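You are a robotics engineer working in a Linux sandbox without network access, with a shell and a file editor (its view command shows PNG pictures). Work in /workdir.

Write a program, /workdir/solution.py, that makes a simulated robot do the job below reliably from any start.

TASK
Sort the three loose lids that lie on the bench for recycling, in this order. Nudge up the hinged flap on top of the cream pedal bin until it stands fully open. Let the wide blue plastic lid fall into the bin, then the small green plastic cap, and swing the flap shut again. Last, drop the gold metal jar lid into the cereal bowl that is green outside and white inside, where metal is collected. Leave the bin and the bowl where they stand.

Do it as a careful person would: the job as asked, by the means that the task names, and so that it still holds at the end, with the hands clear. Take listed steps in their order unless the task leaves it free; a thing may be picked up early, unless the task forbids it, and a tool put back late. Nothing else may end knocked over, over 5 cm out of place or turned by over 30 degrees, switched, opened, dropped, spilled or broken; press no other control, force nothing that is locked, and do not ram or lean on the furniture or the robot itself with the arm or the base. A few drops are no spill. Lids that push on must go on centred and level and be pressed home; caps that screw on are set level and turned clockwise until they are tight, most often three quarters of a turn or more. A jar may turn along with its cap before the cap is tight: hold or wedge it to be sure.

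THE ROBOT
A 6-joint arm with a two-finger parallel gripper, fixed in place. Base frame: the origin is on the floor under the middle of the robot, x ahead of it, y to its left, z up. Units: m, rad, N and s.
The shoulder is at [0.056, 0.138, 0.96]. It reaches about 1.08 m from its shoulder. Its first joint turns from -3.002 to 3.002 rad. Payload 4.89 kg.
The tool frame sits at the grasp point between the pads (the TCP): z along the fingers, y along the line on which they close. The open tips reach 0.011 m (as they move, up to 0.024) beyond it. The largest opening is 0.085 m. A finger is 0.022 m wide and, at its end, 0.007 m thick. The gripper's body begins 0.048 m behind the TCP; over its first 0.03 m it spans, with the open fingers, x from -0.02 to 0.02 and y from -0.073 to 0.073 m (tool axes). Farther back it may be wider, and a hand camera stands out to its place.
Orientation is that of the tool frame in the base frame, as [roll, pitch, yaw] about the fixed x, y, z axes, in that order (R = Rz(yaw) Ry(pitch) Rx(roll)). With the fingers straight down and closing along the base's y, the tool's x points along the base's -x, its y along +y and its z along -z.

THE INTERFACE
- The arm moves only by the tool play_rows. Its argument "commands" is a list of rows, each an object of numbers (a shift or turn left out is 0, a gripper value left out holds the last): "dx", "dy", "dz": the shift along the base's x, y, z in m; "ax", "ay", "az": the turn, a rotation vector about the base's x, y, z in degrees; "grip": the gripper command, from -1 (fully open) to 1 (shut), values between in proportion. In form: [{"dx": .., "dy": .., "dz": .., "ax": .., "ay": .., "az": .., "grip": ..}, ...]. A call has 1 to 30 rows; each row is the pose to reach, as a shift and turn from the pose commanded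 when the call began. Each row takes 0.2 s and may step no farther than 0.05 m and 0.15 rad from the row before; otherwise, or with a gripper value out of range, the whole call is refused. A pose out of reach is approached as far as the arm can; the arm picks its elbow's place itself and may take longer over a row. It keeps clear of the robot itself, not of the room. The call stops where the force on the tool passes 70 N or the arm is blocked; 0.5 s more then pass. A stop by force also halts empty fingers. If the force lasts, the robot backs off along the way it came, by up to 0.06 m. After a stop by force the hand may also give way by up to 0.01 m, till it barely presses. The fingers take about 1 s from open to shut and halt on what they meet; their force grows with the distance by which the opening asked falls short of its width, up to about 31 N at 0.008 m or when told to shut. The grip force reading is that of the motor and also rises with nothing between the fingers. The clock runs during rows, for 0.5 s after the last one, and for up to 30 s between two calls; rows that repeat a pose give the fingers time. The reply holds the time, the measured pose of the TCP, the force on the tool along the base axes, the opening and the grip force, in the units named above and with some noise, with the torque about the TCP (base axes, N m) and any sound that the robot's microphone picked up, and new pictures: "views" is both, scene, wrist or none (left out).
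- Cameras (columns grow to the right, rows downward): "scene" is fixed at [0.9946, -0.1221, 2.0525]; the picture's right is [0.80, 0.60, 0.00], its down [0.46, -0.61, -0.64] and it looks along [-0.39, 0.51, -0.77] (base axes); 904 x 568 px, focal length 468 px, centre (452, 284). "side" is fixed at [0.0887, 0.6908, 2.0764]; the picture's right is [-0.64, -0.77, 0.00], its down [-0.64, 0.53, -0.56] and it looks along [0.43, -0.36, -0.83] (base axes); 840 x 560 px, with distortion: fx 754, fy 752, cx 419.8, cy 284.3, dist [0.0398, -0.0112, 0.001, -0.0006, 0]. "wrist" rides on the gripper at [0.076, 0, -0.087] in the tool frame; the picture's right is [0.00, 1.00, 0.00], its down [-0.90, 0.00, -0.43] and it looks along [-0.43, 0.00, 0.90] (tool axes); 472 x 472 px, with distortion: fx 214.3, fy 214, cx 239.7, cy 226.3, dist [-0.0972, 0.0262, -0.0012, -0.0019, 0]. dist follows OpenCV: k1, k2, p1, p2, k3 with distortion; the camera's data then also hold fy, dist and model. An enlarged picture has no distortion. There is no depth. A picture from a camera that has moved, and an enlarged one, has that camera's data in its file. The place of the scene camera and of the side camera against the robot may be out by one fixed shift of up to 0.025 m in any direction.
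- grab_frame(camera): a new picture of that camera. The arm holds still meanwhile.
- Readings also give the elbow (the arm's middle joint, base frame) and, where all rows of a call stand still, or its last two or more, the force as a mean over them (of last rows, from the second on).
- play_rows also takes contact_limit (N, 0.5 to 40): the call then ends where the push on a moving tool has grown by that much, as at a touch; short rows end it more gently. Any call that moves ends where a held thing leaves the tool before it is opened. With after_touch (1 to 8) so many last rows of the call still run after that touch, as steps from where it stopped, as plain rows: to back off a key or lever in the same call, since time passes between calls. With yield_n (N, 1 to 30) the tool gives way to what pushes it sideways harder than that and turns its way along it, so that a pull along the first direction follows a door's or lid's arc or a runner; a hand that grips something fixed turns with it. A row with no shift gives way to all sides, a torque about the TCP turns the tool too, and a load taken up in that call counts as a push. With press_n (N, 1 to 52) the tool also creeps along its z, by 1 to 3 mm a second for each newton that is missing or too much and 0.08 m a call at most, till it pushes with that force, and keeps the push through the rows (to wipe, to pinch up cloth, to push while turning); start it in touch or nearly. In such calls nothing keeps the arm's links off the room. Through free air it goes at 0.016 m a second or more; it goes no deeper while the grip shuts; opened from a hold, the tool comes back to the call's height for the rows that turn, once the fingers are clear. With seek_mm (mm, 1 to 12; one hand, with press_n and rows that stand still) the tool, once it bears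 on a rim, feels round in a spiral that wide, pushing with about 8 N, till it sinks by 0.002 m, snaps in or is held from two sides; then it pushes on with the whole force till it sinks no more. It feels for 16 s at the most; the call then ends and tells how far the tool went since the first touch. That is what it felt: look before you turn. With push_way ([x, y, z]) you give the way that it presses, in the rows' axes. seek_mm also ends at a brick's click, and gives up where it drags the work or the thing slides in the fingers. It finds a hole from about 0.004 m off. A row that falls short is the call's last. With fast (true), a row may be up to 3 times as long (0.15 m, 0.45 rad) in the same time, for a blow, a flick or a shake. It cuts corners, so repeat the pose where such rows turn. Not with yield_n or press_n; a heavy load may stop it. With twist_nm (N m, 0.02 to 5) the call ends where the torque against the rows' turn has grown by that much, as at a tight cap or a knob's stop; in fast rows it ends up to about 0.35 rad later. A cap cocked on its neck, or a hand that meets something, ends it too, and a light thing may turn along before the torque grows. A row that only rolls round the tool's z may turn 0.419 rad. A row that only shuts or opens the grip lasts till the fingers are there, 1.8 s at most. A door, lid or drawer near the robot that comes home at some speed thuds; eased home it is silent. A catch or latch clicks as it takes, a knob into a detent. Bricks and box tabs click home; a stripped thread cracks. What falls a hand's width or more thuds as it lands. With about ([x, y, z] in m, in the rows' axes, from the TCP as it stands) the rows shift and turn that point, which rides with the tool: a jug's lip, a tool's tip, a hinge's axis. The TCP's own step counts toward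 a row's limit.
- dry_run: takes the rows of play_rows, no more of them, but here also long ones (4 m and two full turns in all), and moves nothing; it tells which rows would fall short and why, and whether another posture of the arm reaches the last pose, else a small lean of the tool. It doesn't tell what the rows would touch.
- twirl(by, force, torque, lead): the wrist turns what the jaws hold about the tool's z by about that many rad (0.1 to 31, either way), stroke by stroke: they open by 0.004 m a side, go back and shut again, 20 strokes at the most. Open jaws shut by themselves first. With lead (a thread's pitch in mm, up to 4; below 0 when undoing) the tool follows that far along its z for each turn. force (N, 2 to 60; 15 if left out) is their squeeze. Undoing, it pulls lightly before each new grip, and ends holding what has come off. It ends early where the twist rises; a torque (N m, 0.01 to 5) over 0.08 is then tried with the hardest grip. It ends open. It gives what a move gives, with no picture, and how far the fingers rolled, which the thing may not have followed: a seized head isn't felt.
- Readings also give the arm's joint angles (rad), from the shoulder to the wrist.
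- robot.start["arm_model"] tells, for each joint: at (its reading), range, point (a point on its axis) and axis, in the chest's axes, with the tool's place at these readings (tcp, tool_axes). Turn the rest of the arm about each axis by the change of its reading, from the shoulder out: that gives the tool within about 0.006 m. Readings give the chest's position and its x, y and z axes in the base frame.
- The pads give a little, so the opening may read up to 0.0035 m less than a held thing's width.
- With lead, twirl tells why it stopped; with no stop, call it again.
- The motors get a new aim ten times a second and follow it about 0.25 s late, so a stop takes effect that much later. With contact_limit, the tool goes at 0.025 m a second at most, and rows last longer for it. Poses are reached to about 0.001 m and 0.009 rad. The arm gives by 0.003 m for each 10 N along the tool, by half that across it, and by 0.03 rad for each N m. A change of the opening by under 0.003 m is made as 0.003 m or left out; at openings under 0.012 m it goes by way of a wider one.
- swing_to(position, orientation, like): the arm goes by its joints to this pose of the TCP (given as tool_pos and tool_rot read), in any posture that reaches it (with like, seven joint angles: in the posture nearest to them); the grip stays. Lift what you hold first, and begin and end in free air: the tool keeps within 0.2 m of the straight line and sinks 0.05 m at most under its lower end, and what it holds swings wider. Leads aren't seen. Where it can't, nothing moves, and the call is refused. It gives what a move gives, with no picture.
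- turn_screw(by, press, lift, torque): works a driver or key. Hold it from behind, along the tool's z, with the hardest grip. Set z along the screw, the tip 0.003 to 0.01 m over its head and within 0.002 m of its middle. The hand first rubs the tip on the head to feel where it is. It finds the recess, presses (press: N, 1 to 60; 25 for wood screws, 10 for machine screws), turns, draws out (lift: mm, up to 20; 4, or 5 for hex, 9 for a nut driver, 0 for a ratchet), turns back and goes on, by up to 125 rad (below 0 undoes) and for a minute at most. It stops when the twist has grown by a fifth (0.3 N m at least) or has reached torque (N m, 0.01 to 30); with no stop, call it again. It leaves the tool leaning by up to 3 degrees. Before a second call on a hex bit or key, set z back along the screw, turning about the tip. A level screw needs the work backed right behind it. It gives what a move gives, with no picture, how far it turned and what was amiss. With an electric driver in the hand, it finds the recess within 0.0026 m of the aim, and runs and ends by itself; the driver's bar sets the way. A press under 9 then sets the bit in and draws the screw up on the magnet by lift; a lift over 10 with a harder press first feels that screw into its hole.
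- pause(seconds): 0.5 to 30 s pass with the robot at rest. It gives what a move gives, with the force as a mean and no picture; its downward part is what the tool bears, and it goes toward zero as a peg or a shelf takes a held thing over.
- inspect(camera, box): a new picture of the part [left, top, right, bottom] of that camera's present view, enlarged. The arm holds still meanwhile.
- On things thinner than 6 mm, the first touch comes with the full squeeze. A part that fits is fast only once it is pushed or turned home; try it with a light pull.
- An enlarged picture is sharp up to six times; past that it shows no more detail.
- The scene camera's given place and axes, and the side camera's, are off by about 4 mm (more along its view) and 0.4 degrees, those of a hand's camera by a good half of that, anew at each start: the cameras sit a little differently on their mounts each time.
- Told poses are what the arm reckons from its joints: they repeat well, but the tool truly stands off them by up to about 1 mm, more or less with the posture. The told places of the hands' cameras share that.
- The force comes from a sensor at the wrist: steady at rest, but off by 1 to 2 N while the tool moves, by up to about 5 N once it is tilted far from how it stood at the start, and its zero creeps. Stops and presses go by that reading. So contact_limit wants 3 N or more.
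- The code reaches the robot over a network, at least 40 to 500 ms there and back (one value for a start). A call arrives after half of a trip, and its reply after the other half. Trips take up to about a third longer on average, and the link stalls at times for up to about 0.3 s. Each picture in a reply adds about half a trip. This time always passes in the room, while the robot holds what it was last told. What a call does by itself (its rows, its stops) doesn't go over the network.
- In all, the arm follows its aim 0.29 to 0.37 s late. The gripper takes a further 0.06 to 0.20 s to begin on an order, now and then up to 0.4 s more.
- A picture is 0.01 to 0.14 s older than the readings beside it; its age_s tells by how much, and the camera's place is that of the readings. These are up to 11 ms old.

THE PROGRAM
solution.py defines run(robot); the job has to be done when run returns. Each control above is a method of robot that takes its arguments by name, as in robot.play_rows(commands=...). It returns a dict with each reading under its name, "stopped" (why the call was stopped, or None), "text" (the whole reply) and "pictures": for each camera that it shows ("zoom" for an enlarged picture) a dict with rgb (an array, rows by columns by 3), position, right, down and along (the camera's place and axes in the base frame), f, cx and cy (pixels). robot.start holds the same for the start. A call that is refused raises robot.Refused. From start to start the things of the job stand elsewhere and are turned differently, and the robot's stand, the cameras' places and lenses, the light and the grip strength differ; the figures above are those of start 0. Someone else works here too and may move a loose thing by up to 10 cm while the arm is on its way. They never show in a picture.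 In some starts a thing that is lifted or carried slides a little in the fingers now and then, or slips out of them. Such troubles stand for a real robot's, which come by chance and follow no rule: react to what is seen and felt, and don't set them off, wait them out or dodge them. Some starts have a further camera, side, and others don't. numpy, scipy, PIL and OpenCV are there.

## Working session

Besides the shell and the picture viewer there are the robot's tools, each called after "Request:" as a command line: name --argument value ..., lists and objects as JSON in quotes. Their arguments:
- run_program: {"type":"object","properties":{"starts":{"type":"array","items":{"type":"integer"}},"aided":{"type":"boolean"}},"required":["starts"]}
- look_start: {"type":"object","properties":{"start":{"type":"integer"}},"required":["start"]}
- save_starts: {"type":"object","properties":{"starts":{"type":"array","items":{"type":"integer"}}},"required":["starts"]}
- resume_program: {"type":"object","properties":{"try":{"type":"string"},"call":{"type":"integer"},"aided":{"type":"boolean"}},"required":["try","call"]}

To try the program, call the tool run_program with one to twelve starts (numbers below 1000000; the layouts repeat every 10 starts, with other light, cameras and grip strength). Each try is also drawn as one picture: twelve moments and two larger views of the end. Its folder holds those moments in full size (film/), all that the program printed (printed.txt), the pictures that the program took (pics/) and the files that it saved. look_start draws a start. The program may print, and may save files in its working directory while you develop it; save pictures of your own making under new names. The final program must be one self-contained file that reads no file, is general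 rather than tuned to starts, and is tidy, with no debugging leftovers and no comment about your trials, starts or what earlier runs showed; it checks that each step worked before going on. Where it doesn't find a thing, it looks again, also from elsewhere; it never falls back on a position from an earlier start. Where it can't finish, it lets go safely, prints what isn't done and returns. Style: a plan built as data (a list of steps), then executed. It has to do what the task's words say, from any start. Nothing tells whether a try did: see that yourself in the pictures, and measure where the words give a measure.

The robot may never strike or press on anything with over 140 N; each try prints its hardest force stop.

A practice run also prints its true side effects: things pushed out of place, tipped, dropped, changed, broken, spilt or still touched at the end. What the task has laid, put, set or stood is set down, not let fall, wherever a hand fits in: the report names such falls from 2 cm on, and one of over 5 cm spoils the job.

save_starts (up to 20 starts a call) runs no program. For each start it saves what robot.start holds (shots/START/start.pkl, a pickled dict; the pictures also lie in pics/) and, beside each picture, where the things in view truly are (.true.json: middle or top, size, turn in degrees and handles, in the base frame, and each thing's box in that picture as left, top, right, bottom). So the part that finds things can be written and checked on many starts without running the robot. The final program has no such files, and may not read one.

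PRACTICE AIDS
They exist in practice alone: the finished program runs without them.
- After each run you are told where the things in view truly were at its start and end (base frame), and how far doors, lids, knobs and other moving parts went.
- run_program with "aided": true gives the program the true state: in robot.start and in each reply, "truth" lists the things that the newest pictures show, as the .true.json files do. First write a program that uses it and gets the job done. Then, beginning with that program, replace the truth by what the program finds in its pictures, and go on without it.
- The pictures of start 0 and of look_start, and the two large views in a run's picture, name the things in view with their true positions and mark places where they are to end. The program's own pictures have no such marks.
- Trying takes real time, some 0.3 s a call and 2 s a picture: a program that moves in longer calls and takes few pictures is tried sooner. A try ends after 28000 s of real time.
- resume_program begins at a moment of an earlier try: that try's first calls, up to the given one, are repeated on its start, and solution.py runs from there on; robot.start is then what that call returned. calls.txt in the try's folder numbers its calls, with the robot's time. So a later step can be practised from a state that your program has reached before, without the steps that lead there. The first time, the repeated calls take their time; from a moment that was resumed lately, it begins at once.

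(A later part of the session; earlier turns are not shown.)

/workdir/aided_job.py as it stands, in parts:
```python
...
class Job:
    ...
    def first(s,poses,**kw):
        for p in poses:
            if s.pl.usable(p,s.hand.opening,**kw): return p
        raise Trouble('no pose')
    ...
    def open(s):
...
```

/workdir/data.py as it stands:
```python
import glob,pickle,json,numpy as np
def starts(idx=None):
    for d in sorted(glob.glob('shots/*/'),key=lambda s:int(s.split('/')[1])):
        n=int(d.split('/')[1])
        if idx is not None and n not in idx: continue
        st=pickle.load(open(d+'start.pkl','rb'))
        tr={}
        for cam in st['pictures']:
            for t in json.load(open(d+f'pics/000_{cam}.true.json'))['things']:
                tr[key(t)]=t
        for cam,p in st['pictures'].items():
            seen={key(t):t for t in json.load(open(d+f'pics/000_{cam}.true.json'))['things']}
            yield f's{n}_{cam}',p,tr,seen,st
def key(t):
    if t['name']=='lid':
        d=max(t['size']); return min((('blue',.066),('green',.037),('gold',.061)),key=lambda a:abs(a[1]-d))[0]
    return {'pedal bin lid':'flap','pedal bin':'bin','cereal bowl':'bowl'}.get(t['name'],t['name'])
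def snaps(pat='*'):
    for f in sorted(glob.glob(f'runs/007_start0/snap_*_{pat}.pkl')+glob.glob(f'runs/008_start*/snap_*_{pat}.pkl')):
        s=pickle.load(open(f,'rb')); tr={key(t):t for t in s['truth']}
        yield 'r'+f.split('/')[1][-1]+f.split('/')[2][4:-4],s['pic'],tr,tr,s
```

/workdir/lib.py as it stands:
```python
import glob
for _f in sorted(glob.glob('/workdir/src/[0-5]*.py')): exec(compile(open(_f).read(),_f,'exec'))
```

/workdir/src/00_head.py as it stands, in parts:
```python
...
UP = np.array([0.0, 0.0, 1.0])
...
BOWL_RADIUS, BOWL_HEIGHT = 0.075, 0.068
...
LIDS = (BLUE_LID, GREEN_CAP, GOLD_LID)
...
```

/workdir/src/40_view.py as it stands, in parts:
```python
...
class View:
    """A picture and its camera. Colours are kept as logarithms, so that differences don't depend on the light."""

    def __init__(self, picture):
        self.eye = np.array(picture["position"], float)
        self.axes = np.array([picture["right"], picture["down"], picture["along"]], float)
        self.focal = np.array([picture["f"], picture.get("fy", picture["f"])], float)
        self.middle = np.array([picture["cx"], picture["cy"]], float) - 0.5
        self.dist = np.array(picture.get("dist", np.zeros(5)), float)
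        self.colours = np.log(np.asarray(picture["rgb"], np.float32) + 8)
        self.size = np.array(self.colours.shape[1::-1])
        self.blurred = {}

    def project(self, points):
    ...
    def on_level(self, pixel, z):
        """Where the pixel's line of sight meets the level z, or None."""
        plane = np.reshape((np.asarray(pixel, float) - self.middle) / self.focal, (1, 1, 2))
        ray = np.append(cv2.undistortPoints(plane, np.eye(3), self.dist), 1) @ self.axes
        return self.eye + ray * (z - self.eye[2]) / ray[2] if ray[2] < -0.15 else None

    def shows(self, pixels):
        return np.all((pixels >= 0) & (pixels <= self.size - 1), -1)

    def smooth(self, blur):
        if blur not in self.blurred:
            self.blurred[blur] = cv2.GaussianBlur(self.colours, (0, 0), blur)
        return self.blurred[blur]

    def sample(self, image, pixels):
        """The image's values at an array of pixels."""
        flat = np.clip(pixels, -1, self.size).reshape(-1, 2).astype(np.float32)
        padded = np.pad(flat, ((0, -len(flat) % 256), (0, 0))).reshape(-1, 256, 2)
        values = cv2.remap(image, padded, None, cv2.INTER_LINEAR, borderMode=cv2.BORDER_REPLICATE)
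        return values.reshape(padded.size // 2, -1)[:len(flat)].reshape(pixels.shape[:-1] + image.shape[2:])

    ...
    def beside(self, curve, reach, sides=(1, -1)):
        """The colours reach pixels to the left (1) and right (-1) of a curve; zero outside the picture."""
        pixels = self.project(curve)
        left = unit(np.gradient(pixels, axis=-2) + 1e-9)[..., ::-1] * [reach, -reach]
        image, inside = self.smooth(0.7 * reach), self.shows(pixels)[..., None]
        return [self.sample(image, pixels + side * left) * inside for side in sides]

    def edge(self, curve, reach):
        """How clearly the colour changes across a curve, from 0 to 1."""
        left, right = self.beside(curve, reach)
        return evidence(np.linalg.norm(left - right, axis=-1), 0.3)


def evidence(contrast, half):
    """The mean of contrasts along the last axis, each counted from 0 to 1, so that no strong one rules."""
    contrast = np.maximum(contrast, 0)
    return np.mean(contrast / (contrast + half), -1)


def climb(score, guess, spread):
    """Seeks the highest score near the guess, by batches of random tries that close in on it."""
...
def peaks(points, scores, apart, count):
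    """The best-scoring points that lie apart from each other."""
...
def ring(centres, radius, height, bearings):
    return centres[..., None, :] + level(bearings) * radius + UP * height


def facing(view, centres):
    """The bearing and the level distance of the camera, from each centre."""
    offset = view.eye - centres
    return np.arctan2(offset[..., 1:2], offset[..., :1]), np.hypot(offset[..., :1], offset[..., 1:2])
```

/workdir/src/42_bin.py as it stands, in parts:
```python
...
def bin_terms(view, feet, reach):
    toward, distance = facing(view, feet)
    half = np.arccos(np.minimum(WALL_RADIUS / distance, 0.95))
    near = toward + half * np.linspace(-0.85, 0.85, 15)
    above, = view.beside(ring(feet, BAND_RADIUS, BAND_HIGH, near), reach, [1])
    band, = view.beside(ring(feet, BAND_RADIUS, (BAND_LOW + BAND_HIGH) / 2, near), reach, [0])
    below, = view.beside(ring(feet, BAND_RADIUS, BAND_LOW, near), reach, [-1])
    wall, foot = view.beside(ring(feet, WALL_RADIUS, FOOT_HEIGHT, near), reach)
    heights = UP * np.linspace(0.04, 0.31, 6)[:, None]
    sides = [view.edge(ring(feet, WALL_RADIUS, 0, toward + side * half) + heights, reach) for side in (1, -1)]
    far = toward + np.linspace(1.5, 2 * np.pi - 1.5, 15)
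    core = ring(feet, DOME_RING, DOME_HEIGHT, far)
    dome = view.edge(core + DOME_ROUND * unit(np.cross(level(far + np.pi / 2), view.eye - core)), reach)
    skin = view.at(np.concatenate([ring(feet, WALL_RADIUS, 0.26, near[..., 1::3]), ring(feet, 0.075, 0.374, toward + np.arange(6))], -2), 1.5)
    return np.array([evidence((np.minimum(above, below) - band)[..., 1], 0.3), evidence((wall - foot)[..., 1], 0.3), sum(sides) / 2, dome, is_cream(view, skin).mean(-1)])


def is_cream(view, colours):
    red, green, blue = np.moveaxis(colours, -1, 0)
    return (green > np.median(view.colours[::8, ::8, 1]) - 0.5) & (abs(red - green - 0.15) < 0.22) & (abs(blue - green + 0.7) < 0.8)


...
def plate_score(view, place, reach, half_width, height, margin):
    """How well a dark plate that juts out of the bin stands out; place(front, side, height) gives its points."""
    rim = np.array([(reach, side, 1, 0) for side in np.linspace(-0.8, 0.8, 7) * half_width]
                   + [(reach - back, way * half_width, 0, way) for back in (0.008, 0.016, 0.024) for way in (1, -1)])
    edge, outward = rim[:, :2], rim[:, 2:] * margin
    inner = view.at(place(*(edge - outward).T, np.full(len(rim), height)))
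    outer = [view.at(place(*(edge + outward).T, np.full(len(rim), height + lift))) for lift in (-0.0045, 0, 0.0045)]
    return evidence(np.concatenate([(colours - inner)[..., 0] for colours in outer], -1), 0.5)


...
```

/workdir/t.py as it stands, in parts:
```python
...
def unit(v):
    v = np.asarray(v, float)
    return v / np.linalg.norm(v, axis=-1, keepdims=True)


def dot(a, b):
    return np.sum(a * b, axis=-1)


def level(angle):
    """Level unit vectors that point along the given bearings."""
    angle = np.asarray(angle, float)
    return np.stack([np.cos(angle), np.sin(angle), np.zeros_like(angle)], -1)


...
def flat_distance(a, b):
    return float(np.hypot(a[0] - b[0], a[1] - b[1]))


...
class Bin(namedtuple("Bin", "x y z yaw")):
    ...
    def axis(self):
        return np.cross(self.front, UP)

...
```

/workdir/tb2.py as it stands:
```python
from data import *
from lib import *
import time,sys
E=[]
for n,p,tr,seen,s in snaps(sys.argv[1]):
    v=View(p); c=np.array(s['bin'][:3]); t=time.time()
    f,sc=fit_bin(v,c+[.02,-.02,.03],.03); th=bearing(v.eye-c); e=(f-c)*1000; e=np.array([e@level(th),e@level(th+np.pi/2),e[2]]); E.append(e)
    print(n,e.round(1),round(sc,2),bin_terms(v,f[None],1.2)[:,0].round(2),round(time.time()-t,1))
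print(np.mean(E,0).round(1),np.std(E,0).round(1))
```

View /workdir/v/a.png

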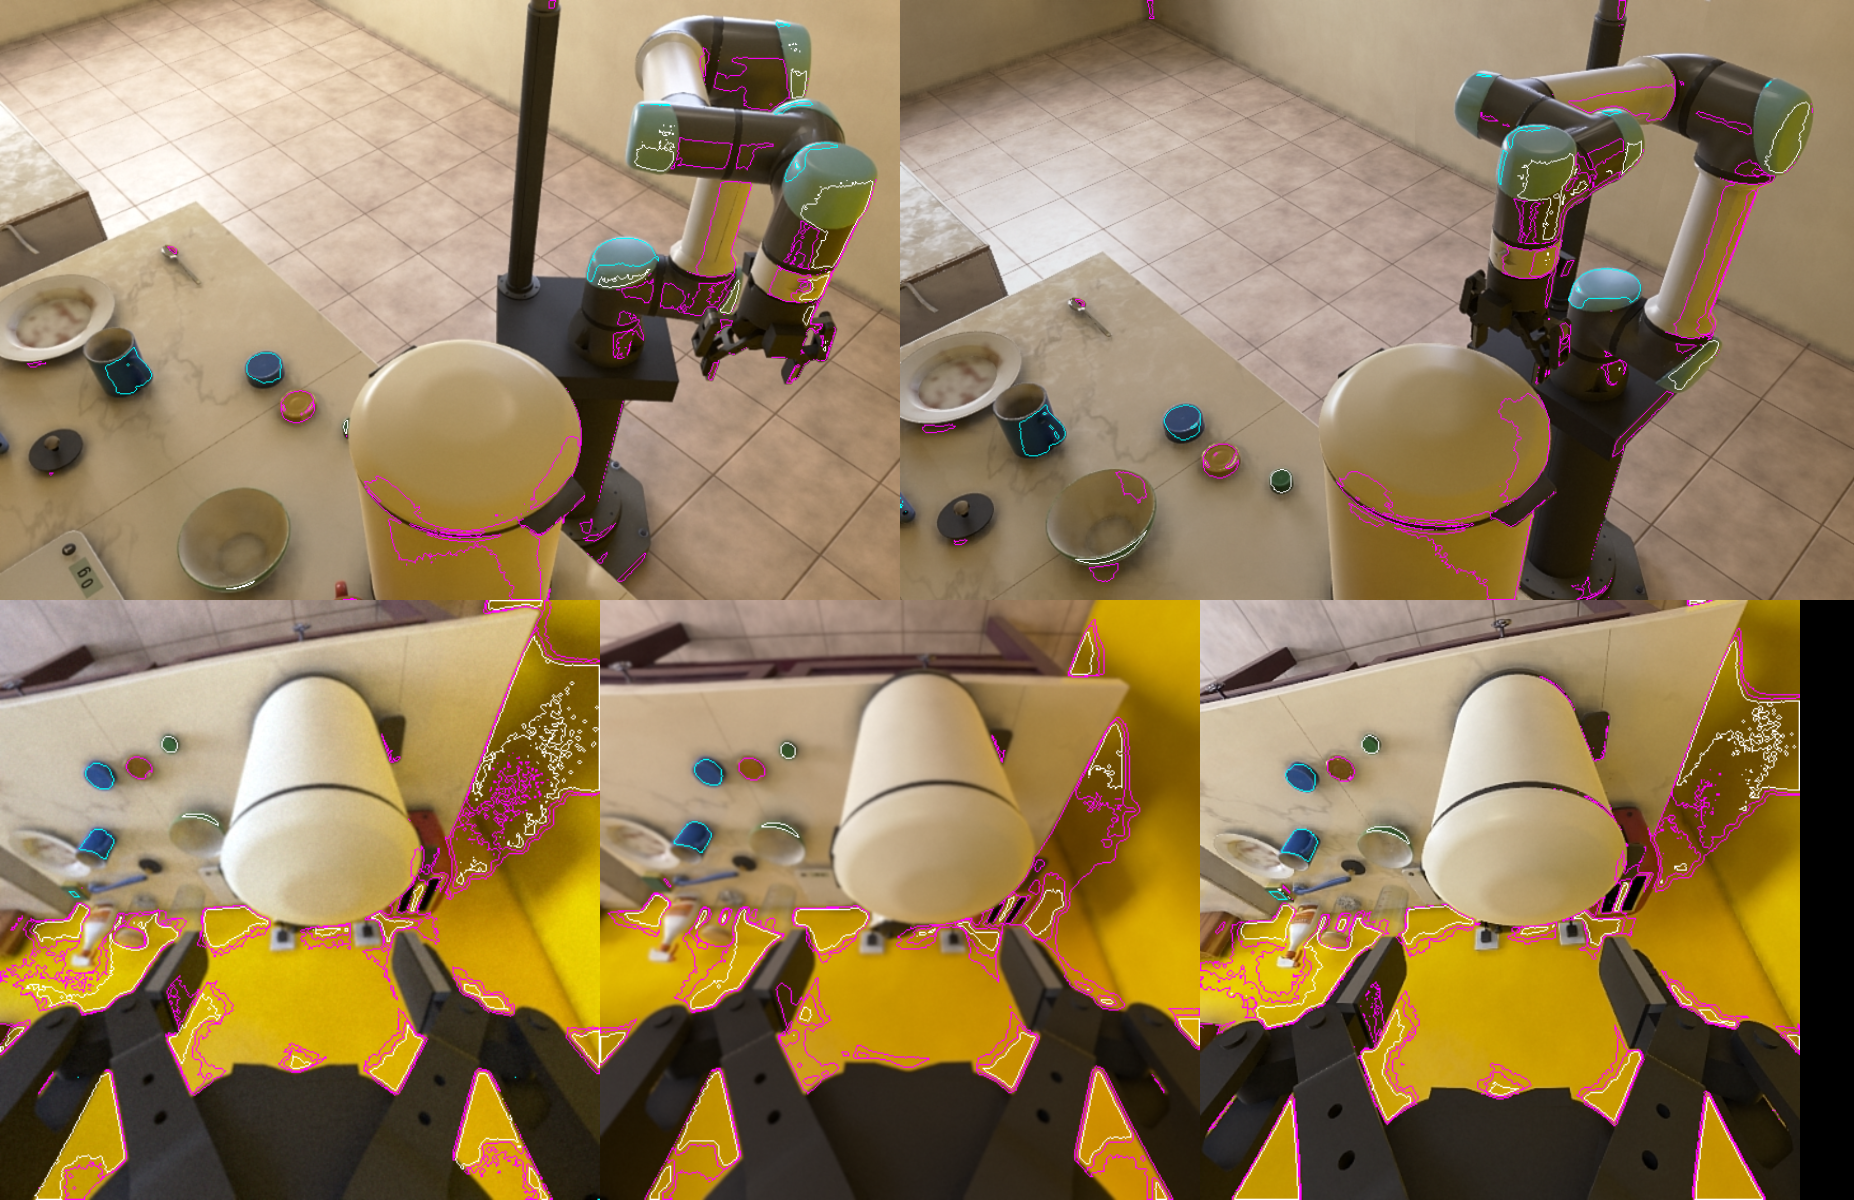

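```bash
cd /workdir && cat > src/44_lids.py <<'E'
# ---------------------------------------------------------------- seeing the lids and the bowl

Sighting = namedtuple("Sighting", "centre axis score")


def colour_maps(view, bench):
    """Masks of the pixels that are blue, green, gold or bare, against the pale ground around them."""
    cell = 0.025 * view.focal[0] / max(view.eye[2] - bench, 0.2)
    small = cv2.resize(view.colours, None, fx=1 / cell, fy=1 / cell, interpolation=cv2.INTER_AREA)
    dark = small[..., 1] < np.percentile(small[..., 1], 75) - 0.6
    small[dark] = np.median(small[~dark], axis=0)
    ground = cv2.resize(median_filter(small, size=(9, 9, 1), mode="mirror"), tuple(view.size))
    red, green, blue = np.moveaxis(view.smooth(0.7) - ground, -1, 0)
    greenish = (green - red) + 0.25 * (green - blue)
    pale = ground[..., 1] - ground[..., 2] < 0.9
    maps = {"blue": (blue - red > 0.4) & (blue - green > 0.15) & (greenish > 0.1),
            "green": (greenish > 0.22) & (green - red > 0.12) & (blue - green < 0.05),
            "gold": (green - blue > 0.38) & (abs(greenish) < 0.2) & (green > -1.2),
            "bare": (abs(green - blue) < 0.38) & (abs(greenish) < 0.12) & (green > -0.6)}
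    return {name: (mask & pale).astype(np.float32) for name, mask in maps.items()}


def blobs(mask):
    """The outlines of a mask's patches."""
    mask = cv2.morphologyEx(mask.astype(np.uint8), cv2.MORPH_CLOSE, np.ones((3, 3), np.uint8))
    return [outline for outline in cv2.findContours(mask, cv2.RETR_EXTERNAL, cv2.CHAIN_APPROX_NONE)[0] if len(outline) > 10]


def lid_outline(view, lid, centres, axes):
    """The lid's silhouette, counter-clockwise."""
    sight = view.eye - centres
    axes = axes * np.where(dot(axes, sight) < 0, -1, 1)[..., None]
    across = unit(np.cross(axes, sight) + 1e-9)
    angles = np.radians([0, 0, *range(15, 180, 15), 180, 180, *range(195, 360, 15)])[:, None]
    ends = np.array([-0.5, 0.5] + [1] * 11 + [0.5, -0.5] + [-1] * 11)[:, None] * lid.height / 2
    rim = np.cos(angles) * across[..., None, :] + np.sin(angles) * np.cross(axes, across)[..., None, :]
    return centres[..., None, :] + rim * lid.diameter / 2 + ends * axes[..., None, :]


def lid_terms(view, maps, lid, centres, axes, reach):
    outline = lid_outline(view, lid, centres, axes)
    middle, pixels = view.project(centres[..., None, :]), view.project(outline)

    def share(name, scales):
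        return np.mean([view.sample(maps[name], middle + (pixels - middle) * scale).mean(-1) for scale in scales], 0)

    return np.array([view.edge(outline, reach), share(lid.colour, (0.5, 0.85)), share("bare", (1.3, 1.5)), share(lid.colour, (1.3,))])


def lid_score(view, maps, lid, centres, axes, reach):
    edge, colour, bare, spill = lid_terms(view, maps, lid, centres, axes, reach)
    return edge * np.sqrt(colour) * (0.5 + 0.5 * bare) * (1 - spill)


def fit_lid(view, maps, lid, pixel, ground, on_edge):
    z = ground + (lid.diameter if on_edge else lid.height) / 2

    def pose(tries):
        return np.concatenate([tries[..., :2], np.full_like(tries[..., :1], z)], -1), level(tries[..., 2]) if on_edge else UP

    guess = view.on_level(pixel, z)
    reach = max(1.2, 0.002 * view.focal[0] / np.linalg.norm(guess - view.eye))
    best, score = climb(lambda tries: lid_score(view, maps, lid, *pose(tries), reach), [*guess[:2], 0], [0.1 * lid.diameter] * 2 + [1.0])
    return Sighting(*pose(best), score), lid_terms(view, maps, lid, *pose(best), reach)


def spot_lids(view, lid, ground):
    """The blobs that might be the lid, the best match first."""
    maps = colour_maps(view, ground)
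    found = []
    for outline in blobs(maps[lid.colour]):
        hull = cv2.convexHull(outline)
        pixel = (hull.min((0, 1)) + hull.max((0, 1))) / 2
        place = view.on_level(pixel, ground + lid.height / 2)
        if place is None or not 0.3 < flat_distance(place, (0, 0)) < 1.3:
            continue
        expected = cv2.contourArea(view.project(lid_outline(view, lid, place, UP)).astype(np.float32))
        if 0.15 < cv2.contourArea(hull) / expected < 1.8:
            a, b = (fit_lid(view, maps, lid, pixel, ground, e) for e in (False, True))
            found.append((*(a if a[0].score > b[0].score - 0.03 else b), pixel))
    return sorted(found, key=lambda s: -s[0].score)


E
cat > tl.py <<'E'
from data import *
from lib import *
import time,sys
np.set_printoptions(precision=2)
src=starts(eval(sys.argv[2])) if sys.argv[1]=='s' else snaps(sys.argv[2])
for n,p,tr,seen,s in src:
    if sys.argv[1]=='s' and 'wrist' in n: continue
    v=View(p); t=time.time(); out=''
    g=.9+(0 if 'wrist' in n else .02)
    for lid in LIDS:
        if len(sys.argv)>3 and lid.colour not in n: continue
        fs=spot_lids(v,lid,g); c=np.array(tr[lid.colour]['centre']) if lid.colour in tr else None
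        right=[f for f in fs if c is not None and flat_distance(f[0].centre,c)<.04]; wrong=[f for f in fs if not any(f is r for r in right)]
        out+=' | '+lid.colour[:2]
        if right: f=right[0]; out+=' %.0f,%.0f %.2f%s'%(*(1000*(f[0].centre-c)[:2]),f[0].score,'' if f[0].axis[2] else 'E')+(str(f[1]) if f[0].score<.45 else '')
        else: out+=' MISS' if lid.colour in seen else ' -'
        for f in wrong[:2]:
            if f[0].score>.25: out+=' W%.2f%s@%d,%d%s'%(f[0].score,'' if f[0].axis[2] else 'E',*f[2],f[1])
    print(n,out)
E
time python3 tl.py s 'range(10)' ; python3 tl.py r binA_wrist
```

```text
s0_scene  | bl -4,-3 0.64 W0.28E@545,532[0.46 0.4  0.94 0.  ] | gr -5,-4 0.75 | go -5,-3 0.67
s0_side  | bl 2,-3 0.63 W0.51@317,149[0.63 0.98 0.73 0.04] | gr MISS | go 1,-2 0.63 W0.27E@40,366[0.65 0.41 0.36 0.06]
s1_scene  | bl -20,-5 0.63 W0.27E@575,534[0.38 0.52 0.94 0.  ] | gr -21,-5 0.75 | go -20,-4 0.66
s1_side  | bl 2,-1 0.60 W0.47E@119,346[0.58 0.97 0.68 0.01] | gr MISS | go 3,-1 0.58 W0.33E@657,59[0.52 0.82 0.46 0.02] W0.32E@736,264[0.56 0.9  0.23 0.03]
s2_scene  | bl -3,-5 0.63 | gr -2,-6 0.75 | go -2,-5 0.67
s2_side  | bl 2,4 0.65 W0.48@383,104[0.6  0.99 0.75 0.08] | gr -3,4 0.75E | go 2,5 0.63 W0.28E@96,329[0.67 0.53 0.15 0.01] W0.27@565,210[0.63 0.33 0.53 0.01]
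s3_scene  | bl 8,-0 0.60 W0.47E@133,407[0.57 0.98 0.69 0.  ] | gr 5,-1 0.71 | go 7,-1 0.58 W0.29E@218,462[0.33 0.76 0.99 0.  ]
s3_side  | bl -5,1 0.61 | gr -4,-1 0.73 | go -4,1 0.64 W0.26E@215,209[0.67 0.37 0.33 0.03] W0.25E@472,264[0.63 0.34 0.42 0.04]
s4_scene  | bl 5,6 0.62 | gr 5,6 0.74 | go 6,6 0.65 W0.32E@589,294[0.54 0.67 0.48 0.03]
s4_side  | bl 4,3 0.63 | gr 5,2 0.73 | go 5,3 0.66 W0.27E@379,229[0.65 0.38 0.42 0.05]
s5_scene  | bl 6,3 0.65 | gr 6,3 0.75 | go 6,5 0.67 W0.28E@488,248[0.55 0.43 0.58 0.02]
s5_side  | bl 4,-7 0.67 W0.27E@410,364[0.68 0.28 0.5  0.  ] | gr 6,-7 0.75 | go 4,-4 0.66
s6_scene  | bl 12,11 0.66 W0.44E@170,391[0.56 1.   0.74 0.1 ] | gr 11,9 0.79 | go 12,9 0.62 W0.28E@242,450[0.37 0.73 0.94 0.08] W0.27@171,359[0.58 0.3  0.71 0.  ]
s6_side  | bl -4,5 0.61 W0.39E@646,497[0.51 0.88 0.69 0.04] | gr -4,4 0.72 | go -3,5 0.61 W0.39E@222,548[0.56 0.78 0.56 0.  ]
s7_scene  | bl -5,13 0.60 W0.47E@119,399[0.57 0.94 0.74 0.01] | gr -4,12 0.68 | go -4,12 0.58
s7_side  | bl -5,-1 0.62 W0.40E@642,494[0.54 0.89 0.69 0.08] | gr -5,-1 0.72 | go -5,-0 0.64
s8_scene  | bl 7,-16 0.64 W0.53E@194,202[0.61 0.96 0.77 0.  ] | gr 6,-14 0.72 | go 8,-15 0.58
s8_side  | bl -1,-6 0.59 W0.27E@535,534[0.49 0.37 0.81 0.  ] | gr -0,-5 0.71 | go 0,-3 0.57
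s9_scene  | bl -1,2 0.66 W0.35@678,494[0.6  0.56 0.69 0.08] | gr -1,2 0.78 | go -0,2 0.69
s9_side  | bl -6,-4 0.65 W0.51@388,94[0.62 1.   0.71 0.04] | gr -5,-5 0.77 | go -5,-3 0.66 W0.28E@102,326[0.69 0.43 0.24 0.  ]
r0_01_binA_wrist  | bl 3,-3 0.70 W0.48E@78,190[0.62 1.   0.71 0.09] | gr 2,-2 0.75 | go 2,-1 0.71 W0.27E@309,110[0.6  0.3  0.69 0.02]
r1_01_binA_wrist  | bl 2,-2 0.63 W0.46E@34,153[0.57 1.   0.77 0.09] | gr 2,0 0.70 | go 3,-2 0.61
r2_01_binA_wrist  | bl -0,3 0.59 W0.48E@75,191[0.61 1.   0.76 0.11] | gr -4,4 0.68E | go 3,5 0.58 W0.30E@307,116[0.55 0.48 0.59 0.03]
r3_01_binA_wrist  | bl -1,8 0.56 W0.51E@72,186[0.63 1.   0.83 0.11] | gr -5,9 0.65E | go 3,5 0.59 W0.40E@313,117[0.63 0.51 0.79 0.  ]
r4_01_binA_wrist  | bl -3,1 0.58 W0.54E@92,200[0.63 1.   0.87 0.09] | gr -9,0 0.67E | go 1,0 0.56 W0.28E@309,108[0.53 0.44 0.6  0.  ]
r5_01_binA_wrist  | bl 4,1 0.68 | gr 4,0 0.73 | go 5,2 0.69 W0.33E@307,120[0.67 0.34 0.84 0.08]
r6_01_binA_wrist  | bl -1,-0 0.72 | gr -2,1 0.77 | go -2,2 0.70
r7_01_binA_wrist  | bl 5,-1 0.72 | gr 1,0 0.79 | go 4,1 0.74
r8_01_binA_wrist  | bl -3,3 0.64 W0.54E@70,196[0.65 1.   0.83 0.08] | gr -1,2 0.71 | go -1,3 0.67
r9_01_binA_wrist  | bl 2,-4 0.67 W0.51E@64,182[0.62 1.   0.79 0.09] | gr 0,-3 0.73 | go 2,-2 0.70 W0.27E@308,116[0.61 0.32 0.64 0.04]
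real	0m6.723s
user	0m6.754s
sys	0m0.204s
```

```bash
cd /workdir && python3 - <<'E'
s=open('src/40_view.py').read()
s=s.replace('''        self.colours = np.log(np.asarray(picture["rgb"], np.float32) + 8)
''','''        rgb = np.asarray(picture["rgb"], np.float32) + 8
        self.colours = rgb / float(np.percentile(rgb[..., 1], 75))
''').replace('"""A picture and its camera. Colours are kept as logarithms, so that differences don\'t depend on the light."""','"""A picture and its camera. Colours are scaled so that pale things read about 1 in any light."""')
s=s.replace("return evidence(np.linalg.norm(left - right, axis=-1), 0.3)","return evidence(np.linalg.norm(left - right, axis=-1), 0.25)")
open('src/40_view.py','w').write(s)
s=open('src/42_bin.py').read()
s=s.replace("[..., 1], 0.3), evidence((wall - foot)[..., 1], 0.3)","[..., 1], 0.2), evidence((wall - foot)[..., 1], 0.2)")
s=s.replace("np.moveaxis(colours, -1, 0)\n    return (green > np.median(view.colours[::8, ::8, 1]) - 0.5)","np.moveaxis(np.log(colours), -1, 0)\n    return (green > -0.7)")
s=s.replace("(colours - inner)[..., 0]","np.log(colours / inner)[..., 0]")
open('src/42_bin.py','w').write(s)
s=open('src/44_lids.py').read()
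s=s.replace("cv2.resize(view.colours, None,","cv2.resize(np.log(view.colours), None,").replace("np.moveaxis(view.smooth(0.7) - ground","np.moveaxis(np.log(view.smooth(0.7)) - ground").replace("np.percentile(small[..., 1], 75) - 0.6","-0.6")
s=s.replace("/ expected < 1.8","/ expected < 1.4")
open('src/44_lids.py','w').write(s)
E
python3 tb2.py binA_wrist; python3 tl.py r binA_wrist;  python3 tl.py r 'hover*' 1; python3 tl.py r 'low*' 1
```

```text
r0_01_binA_wrist [-2.9  3.3 -2.8] 0.66 [0.63 0.73 0.72 0.59 1.  ] 0.1
r1_01_binA_wrist [-0.4 -1.1  0.5] 0.61 [0.58 0.69 0.63 0.6  1.  ] 0.1
r2_01_binA_wrist [-1.3  1.6  1.8] 0.62 [0.57 0.65 0.68 0.62 1.  ] 0.1
r3_01_binA_wrist [ 1.  -2.8  1. ] 0.6 [0.56 0.67 0.64 0.58 1.  ] 0.1
r4_01_binA_wrist [ 2.9 -0.2 -1.8] 0.61 [0.55 0.68 0.68 0.59 1.  ] 0.1
r5_01_binA_wrist [-6.2  5.9 -4.8] 0.64 [0.6  0.72 0.71 0.59 1.  ] 0.1
r6_01_binA_wrist [ 5.  -2.9  3.2] 0.62 [0.6  0.72 0.66 0.56 1.  ] 0.1
r7_01_binA_wrist [ 2.3 -0.5  5.7] 0.67 [0.64 0.7  0.71 0.65 1.  ] 0.1
r8_01_binA_wrist [-5.   1.2 -2.2] 0.64 [0.61 0.72 0.65 0.61 1.  ] 0.1
r9_01_binA_wrist [3.4 0.8 2.9] 0.66 [0.62 0.73 0.72 0.63 1.  ] 0.1
[-0.1  0.5  0.3] [3.5 2.6 3.1]
r0_01_binA_wrist  | bl 3,-2 0.63 | gr 2,-2 0.68 | go 2,-1 0.57
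r1_01_binA_wrist  | bl 1,-2 0.56 | gr 2,0 0.62 | go 4,-2 0.46
r2_01_binA_wrist  | bl -1,4 0.53 | gr -0,3 0.56 | go 3,5 0.48
r3_01_binA_wrist  | bl 0,9 0.53 | gr -1,6 0.56 | go 3,6 0.47 W0.29E@313,116[0.49 0.45 0.78 0.  ]
r4_01_binA_wrist  | bl -3,1 0.53 | gr -10,1 0.59E | go 1,1 0.46
r5_01_binA_wrist  | bl 4,1 0.61 | gr 4,0 0.66 | go 4,2 0.55
r6_01_binA_wrist  | bl -1,0 0.64 | gr -2,1 0.66 | go -1,2 0.54
r7_01_binA_wrist  | bl 5,-0 0.67 | gr 1,0 0.69 | go 3,1 0.60
r8_01_binA_wrist  | bl -4,4 0.58 | gr -0,2 0.64 | go -1,4 0.55
r9_01_binA_wrist  | bl 2,-4 0.61 | gr 0,-3 0.67 | go 1,-2 0.57
r0_07_hover_blue_wrist  | bl -1,-0 0.48
r0_13_hover_green_wrist  | gr -0,-1 0.59
r0_22_hover_gold_wrist  | go -1,1 0.47
r1_07_hover_blue_wrist  | bl 2,0 0.50
r1_13_hover_green_wrist  | gr 2,1 0.60
r1_22_hover_gold_wrist  | go 4,1 0.45[0.45 0.99 1.   0.  ]
r2_07_hover_blue_wrist  | bl 0,-1 0.49
r2_13_hover_green_wrist  | gr 2,-0 0.58
r2_19_hover_green_wrist  | gr MISS
r2_21_hover_green_wrist  | gr MISS
r2_35_hover_gold_wrist  | go 1,2 0.48
r3_07_hover_blue_wrist  | bl 0,4 0.49
r3_13_hover_green_wrist  | gr 1,3 0.58
r3_22_hover_gold_wrist  | go 2,6 0.45[0.45 0.97 1.   0.  ]
r4_07_hover_blue_wrist  | bl -5,1 0.47
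r4_13_hover_green_wrist  | gr -4,0 0.56
r4_22_hover_gold_wrist  | go -4,3 0.46
r5_07_hover_blue_wrist  | bl -0,-2 0.47 W0.30@252,338[0.44 0.99 0.59 0.16]
r5_13_hover_green_wrist  | gr 2,-3 0.56
r5_22_hover_gold_wrist  | go -0,1 0.45
r6_07_hover_blue_wrist  | bl 1,2 0.56
r6_13_hover_green_wrist  | gr 1,2 0.63
r7_07_hover_blue_wrist  | bl 3,1 0.53
r7_13_hover_green_wrist  | gr 1,1 0.61
r7_22_hover_gold_wrist  | go 2,2 0.49
r8_07_hover_blue_wrist  | bl -1,-2 0.47
r8_13_hover_green_wrist  | gr 2,-2 0.57
r8_19_hover_green_wrist  | gr 3,-1 0.61
r8_28_hover_gold_wrist  | go 1,1 0.46
r9_07_hover_blue_wrist  | bl -0,0 0.53
r9_13_hover_green_wrist  | gr 0,1 0.62
r9_22_hover_gold_wrist  | go -0,2 0.46
r0_08_low_blue_wrist  | bl -1,-0 0.51
r0_14_low_green_wrist  | gr -1,-0 0.62
r0_23_low_gold_wrist  | go -3,3 0.49
r1_08_low_blue_wrist  | bl 2,0 0.55
r1_14_low_green_wrist  | gr 2,1 0.62
r1_23_low_gold_wrist  | go 4,1 0.51
r2_08_low_blue_wrist  | bl -1,-0 0.53
r2_14_low_green_wrist  | gr 1,-1 0.62
r2_20_low_green_wrist  | gr MISS
r2_22_low_green_wrist  | gr MISS
r2_36_low_gold_wrist  | go -1,2 0.52
r3_08_low_blue_wrist  | bl 1,4 0.54
r3_14_low_green_wrist  | gr 0,3 0.61
r3_23_low_gold_wrist  | go 1,5 0.50
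r4_08_low_blue_wrist  | bl -5,2 0.51
r4_14_low_green_wrist  | gr -4,1 0.59
r4_23_low_gold_wrist  | go -4,2 0.49
r5_08_low_blue_wrist  | bl -3,-2 0.48
r5_14_low_green_wrist  | gr -0,-3 0.59
r5_23_low_gold_wrist  | go -1,0 0.49
r6_08_low_blue_wrist  | bl 1,2 0.57
r6_14_low_green_wrist  | gr 0,3 0.63
r7_08_low_blue_wrist  | bl 2,1 0.55
r7_14_low_green_wrist  | gr 2,2 0.62
r7_23_low_gold_wrist  | go 2,2 0.49
r8_08_low_blue_wrist  | bl -1,-2 0.49
r8_14_low_green_wrist  | gr 0,-2 0.59
r8_20_low_green_wrist  | gr 2,-1 0.59
r8_29_low_gold_wrist  | go 0,0 0.50
r9_08_low_blue_wrist  | bl -0,0 0.56
r9_14_low_green_wrist  | gr 1,0 0.63
r9_23_low_gold_wrist  | go -0,2 0.47
```

```bash
cd /workdir && cat >> src/44_lids.py <<'E'
def greenish(colours):
    red, green, blue = np.moveaxis(np.log(colours + 1e-3), -1, 0)
    return (green - red) + 0.25 * np.minimum(green - blue, 1.0)


def bowl_terms(view, feet, reach):
    toward, _ = facing(view, feet)
    near = toward + np.linspace(-1.3, 1.3, 13)
    inner, outer = view.beside(ring(feet, BOWL_RADIUS - 0.002, BOWL_HEIGHT, near), reach)
    wall = view.at(ring(feet, 0.073, 0.056, near[..., 2:-2]), 0.7 * reach)
    hollow = view.at(ring(feet, 0.045, BOWL_HEIGHT, toward + np.arange(6)), 1.5)
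    around = view.at(ring(feet, 0.11, BOWL_HEIGHT, toward + np.linspace(-2, 2, 7)), 1.5)
    white = np.median(greenish(hollow), -1)[..., None]
    rim = view.edge(ring(feet, BOWL_RADIUS - 0.001, BOWL_HEIGHT, toward + np.linspace(0, 2 * np.pi, 25)), reach)
    pale = np.mean(hollow[..., 0] > 0.45, -1) * np.mean(greenish(around) - white < 0.15, -1)
    return np.array([evidence(greenish(outer) - greenish(inner), 0.1), evidence(greenish(wall) - white, 0.1), rim, pale])


def bowl_score(view, feet, reach):
    lip, wall, rim, pale = bowl_terms(view, feet, reach)
    return (0.35 * lip + 0.25 * wall + 0.4 * rim) * pale


def fit_bowl(view, guess):
    foot = guess
    for reach, spread in ((3.0, 0.01), (1.3, 0.003)):
        foot, score = climb(lambda feet: bowl_score(view, feet, reach), foot, [spread, spread, 0])
    return foot, score


def spot_bowl(view, bench):
    x, y, z = np.meshgrid(np.arange(-0.2, 1.2, 0.008), np.arange(-1.1, 1.2, 0.008), bench)
    feet = np.stack([x, y, z], -1)[abs(np.hypot(x, y) - 0.78) < 0.4]
    feet = feet[view.shows(view.project(feet + UP * BOWL_HEIGHT))]
    scores = np.concatenate([bowl_score(view, part, 3.0) for part in np.array_split(feet, 1 + len(feet) // 4000)])
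    return sorted([fit_bowl(view, foot) for foot in peaks(feet, scores, 0.05, 4)], key=lambda fit: -fit[1])


E
cat > tw.py <<'E'
from data import *
from lib import *
import time,sys
np.set_printoptions(precision=2)
src=starts(eval(sys.argv[2])) if sys.argv[1]=='s' else snaps(sys.argv[2])
for n,p,tr,seen,s in src:
    if sys.argv[1]=='s' and 'wrist' in n: continue
    v=View(p); t=time.time(); g=.9+(0 if 'wrist' in n else .02)
    fs=spot_bowl(v,g); c=np.array(tr['bowl']['centre']) if 'bowl' in tr else np.zeros(3)
    right=[f for f in fs if flat_distance(f[0],c)<.04]; wrong=[f for f in fs if flat_distance(f[0],c)>=.04]
    out=''
    if right: f=right[0]; out+='%s %.2f %s'%((1000*(f[0]-c)[:2]).round(),f[1],bowl_terms(v,f[0][None],1.3)[:,0])
    else: out+='MISS' if 'bowl' in seen else '-'
    if wrong: f=wrong[0]; out+=' W%.2f@%s %s'%(f[1],v.project(f[0]+UP*.06).round(),bowl_terms(v,f[0][None],1.3)[:,0])
    print(n,out,'%.1fs'%(time.time()-t))
E
python3 tw.py s 'range(10)'; python3 tw.py r binA_wrist;  python3 tw.py r 'bowl*_wrist'
```

```text
s0_scene [-7. -1.] 0.52 [0.47 0.61 0.49 1.  ] W0.36@[520. 198.] [0.36 0.45 0.3  1.  ] 0.4s
s0_side [ 1. -4.] 0.56 [0.51 0.73 0.49 1.  ] W0.34@[558.  49.] [0.12 0.39 0.51 1.  ] 0.3s
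s1_scene [-20.  -5.] 0.55 [0.51 0.74 0.47 1.  ] W0.32@[501. 320.] [0.34 0.34 0.28 1.  ] 0.4s
s1_side [-3. -1.] 0.50 [0.45 0.61 0.47 1.  ] W0.33@[ 50. 298.] [0.25 0.31 0.42 1.  ] 0.3s
s2_scene [-4. -3.] 0.51 [0.45 0.61 0.5  1.  ] W0.37@[559. 203.] [0.39 0.49 0.29 1.  ] 0.4s
s2_side MISS W0.31@[652.  54.] [0.12 0.42 0.4  1.  ] 0.3s
s3_scene [ 6. -0.] 0.57 [0.54 0.7  0.52 1.  ] W0.36@[ 54. 358.] [0.26 0.33 0.45 1.  ] 0.4s
s3_side [-5.  3.] 0.59 [0.53 0.76 0.53 1.  ] W0.33@[512. 341.] [0.38 0.38 0.25 1.  ] 0.4s
s4_scene [3. 6.] 0.57 [0.5  0.72 0.55 1.  ] W0.38@[578. 393.] [0.49 0.3  0.33 1.  ] 0.5s
s4_side [4. 6.] 0.59 [0.58 0.81 0.47 1.  ] W0.37@[342. 200.] [0.23 0.45 0.45 1.  ] 0.4s
s5_scene [3. 5.] 0.61 [0.57 0.81 0.53 1.  ] W0.33@[511. 333.] [0.36 0.4  0.25 1.  ] 0.4s
s5_side [ 6. -6.] 0.62 [0.62 0.84 0.49 1.  ] W0.33@[492. 340.] [0.34 0.37 0.29 1.  ] 0.3s
s6_scene [9. 9.] 0.61 [0.58 0.73 0.55 1.  ] W0.33@[177. 356.] [0.24 0.43 0.33 1.  ] 0.3s
s6_side [-3.  6.] 0.59 [0.55 0.78 0.51 1.  ] W0.33@[440. 296.] [0.31 0.31 0.35 1.  ] 0.4s
s7_scene [-5.  8.] 0.56 [0.53 0.7  0.5  1.  ] W0.38@[439.  57.] [0.23 0.47 0.45 1.  ] 0.4s
s7_side [-4.  1.] 0.55 [0.53 0.75 0.46 1.  ] W0.34@[410. 212.] [0.36 0.38 0.29 1.  ] 0.3s
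s8_scene [  8. -14.] 0.54 [0.5  0.65 0.52 1.  ] W0.25@[403. 282.] [0.15 0.41 0.24 1.  ] 0.4s
s8_side [ 0. -3.] 0.50 [0.44 0.62 0.47 1.  ] W0.34@[531. 180.] [0.31 0.46 0.29 1.  ] 0.4s
s9_scene [-0.  4.] 0.55 [0.52 0.7  0.49 1.  ] W0.32@[464. 194.] [0.33 0.38 0.28 1.  ] 0.3s
s9_side [-5. -6.] 0.55 [0.51 0.7  0.5  1.  ] W0.27@[406.  21.] [0.2  0.22 0.37 1.  ] 0.3s
r0_01_binA_wrist [ 3. -3.] 0.61 [0.54 0.8  0.55 1.  ] W0.34@[326. 178.] [0.33 0.59 0.21 1.  ] 0.3s
r1_01_binA_wrist [ 4. -3.] 0.55 [0.49 0.67 0.52 1.  ] W0.31@[ 39. 173.] [0.25 0.4  0.31 1.  ] 0.3s
r2_01_binA_wrist [6. 3.] 0.50 [0.44 0.72 0.41 1.  ] W0.34@[326. 181.] [0.33 0.58 0.19 1.  ] 0.3s
r3_01_binA_wrist [3. 6.] 0.53 [0.46 0.73 0.46 1.  ] W0.34@[ 78. 204.] [0.26 0.4  0.36 1.  ] 0.3s
r4_01_binA_wrist [-3.  2.] 0.41 [0.34 0.59 0.36 1.  ] W0.34@[330. 174.] [0.37 0.54 0.19 1.  ] 0.3s
r5_01_binA_wrist [5. 0.] 0.58 [0.5  0.77 0.52 1.  ] W0.36@[ 47. 204.] [0.26 0.42 0.41 1.  ] 0.3s
r6_01_binA_wrist [-1.  3.] 0.61 [0.56 0.81 0.54 1.  ] W0.36@[ 84. 219.] [0.29 0.42 0.38 1.  ] 0.3s
r7_01_binA_wrist [6. 3.] 0.61 [0.55 0.8  0.55 1.  ] W0.35@[ 63. 201.] [0.25 0.41 0.39 1.  ] 0.3s
r8_01_binA_wrist [-3.  4.] 0.56 [0.52 0.76 0.47 1.  ] W0.35@[ 76. 212.] [0.25 0.41 0.39 1.  ] 0.3s
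r9_01_binA_wrist [ 3. -1.] 0.59 [0.5  0.76 0.55 1.  ] W0.34@[ 68. 200.] [0.28 0.42 0.33 1.  ] 0.3s
r0_21_bowl_wrist [ 4. -1.] 0.52 [0.43 0.68 0.5  1.  ] W0.29@[ 70. 196.] [0.21 0.53 0.33 0.86] 0.2s
r0_25_bowl_held_wrist [ 3. -1.] 0.52 [0.45 0.65 0.51 1.  ] W0.29@[ 79. 203.] [0.18 0.49 0.38 0.86] 0.2s
r0_27_bowl_done_wrist [ 3. -1.] 0.53 [0.45 0.68 0.51 1.  ] W0.29@[ 86. 203.] [0.24 0.48 0.33 0.86] 0.2s
r1_21_bowl_wrist [1. 0.] 0.43 [0.32 0.42 0.52 1.  ] W0.30@[337. 216.] [0.43 0.   0.38 1.  ] 0.2s
r1_25_bowl_held_wrist [2. 0.] 0.44 [0.35 0.42 0.52 1.  ] W0.29@[242. 249.] [0.13 0.44 0.33 1.  ] 0.2s
r1_27_bowl_done_wrist [2. 0.] 0.43 [0.35 0.41 0.52 1.  ] W0.32@[337. 215.] [0.47 0.   0.38 1.  ] 0.2s
r2_34_bowl_wrist [3. 1.] 0.47 [0.37 0.55 0.52 1.  ] W0.29@[ 58. 233.] [0.23 0.48 0.33 0.86] 0.2s
r2_38_bowl_held_wrist [3. 1.] 0.47 [0.35 0.55 0.52 1.  ] W0.30@[ 56. 233.] [0.26 0.48 0.35 0.86] 0.2s
r2_40_bowl_done_wrist [3. 1.] 0.47 [0.36 0.55 0.51 1.  ] W0.27@[ 66. 234.] [0.26 0.48 0.26 0.86] 0.2s
r3_21_bowl_wrist [1. 3.] 0.47 [0.34 0.56 0.53 1.  ] W0.28@[ 74. 214.] [0.21 0.47 0.32 0.86] 0.2s
r3_25_bowl_held_wrist [1. 3.] 0.47 [0.35 0.56 0.52 1.  ] W0.27@[ 74. 214.] [0.22 0.46 0.32 0.86] 0.2s
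r3_27_bowl_done_wrist [1. 3.] 0.47 [0.34 0.57 0.53 1.  ] W0.27@[ 76. 216.] [0.21 0.45 0.32 0.86] 0.2s
r4_21_bowl_wrist [-3. -0.] 0.41 [0.31 0.38 0.51 1.  ] W0.29@[ 70. 276.] [0.24 0.46 0.35 0.86] 0.2s
r4_25_bowl_held_wrist [-3. -0.] 0.41 [0.32 0.37 0.52 1.  ] W0.28@[ 64. 274.] [0.21 0.47 0.35 0.86] 0.2s
r4_27_bowl_done_wrist [-3. -0.] 0.40 [0.29 0.39 0.51 1.  ] W0.28@[ 64. 274.] [0.21 0.47 0.34 0.86] 0.2s
r5_21_bowl_wrist [ 7. -1.] 0.45 [0.33 0.6  0.45 1.  ] W0.31@[ 39. 245.] [0.27 0.51 0.34 0.86] 0.2s
r5_25_bowl_held_wrist [ 7. -1.] 0.44 [0.35 0.59 0.42 1.  ] W0.31@[ 51. 249.] [0.26 0.52 0.35 0.86] 0.2s
r5_27_bowl_done_wrist [ 7. -1.] 0.44 [0.34 0.6  0.44 1.  ] W0.33@[ 35. 243.] [0.24 0.46 0.31 1.  ] 0.2s
r7_21_bowl_wrist [-1.  1.] 0.52 [0.48 0.59 0.52 1.  ] W0.30@[ 76. 226.] [0.21 0.49 0.38 0.86] 0.2s
r7_25_bowl_held_wrist [-1.  1.] 0.51 [0.47 0.57 0.52 1.  ] W0.30@[ 63. 218.] [0.23 0.52 0.36 0.86] 0.2s
r7_27_bowl_done_wrist [0. 0.] 0.45 [0.35 0.47 0.53 1.  ] W0.30@[ 70. 223.] [0.22 0.5  0.37 0.86] 0.2s
r8_27_bowl_wrist [ 6. -0.] 0.53 [0.45 0.65 0.53 1.  ] W0.29@[ 34. 209.] [0.24 0.49 0.32 0.86] 0.2s
r8_31_bowl_held_wrist [ 6. -1.] 0.52 [0.43 0.65 0.52 1.  ] W0.28@[ 54. 215.] [0.23 0.51 0.3  0.86] 0.2s
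r8_33_bowl_done_wrist [ 6. -0.] 0.53 [0.44 0.65 0.53 1.  ] W0.30@[ 30. 206.] [0.22 0.49 0.25 1.  ] 0.2s
r9_21_bowl_wrist [-2. -1.] 0.52 [0.44 0.58 0.54 1.  ] W0.26@[ 38. 218.] [0.23 0.49 0.25 0.86] 0.2s
r9_25_bowl_held_wrist [-2. -1.] 0.52 [0.44 0.59 0.55 1.  ] W0.27@[ 28. 213.] [0.25 0.51 0.26 0.86] 0.2s
r9_27_bowl_done_wrist [-2. -1.] 0.52 [0.44 0.58 0.56 1.  ] W0.26@[  9. 202.] [0.21 0.58 0.22 0.86] 0.2s
```

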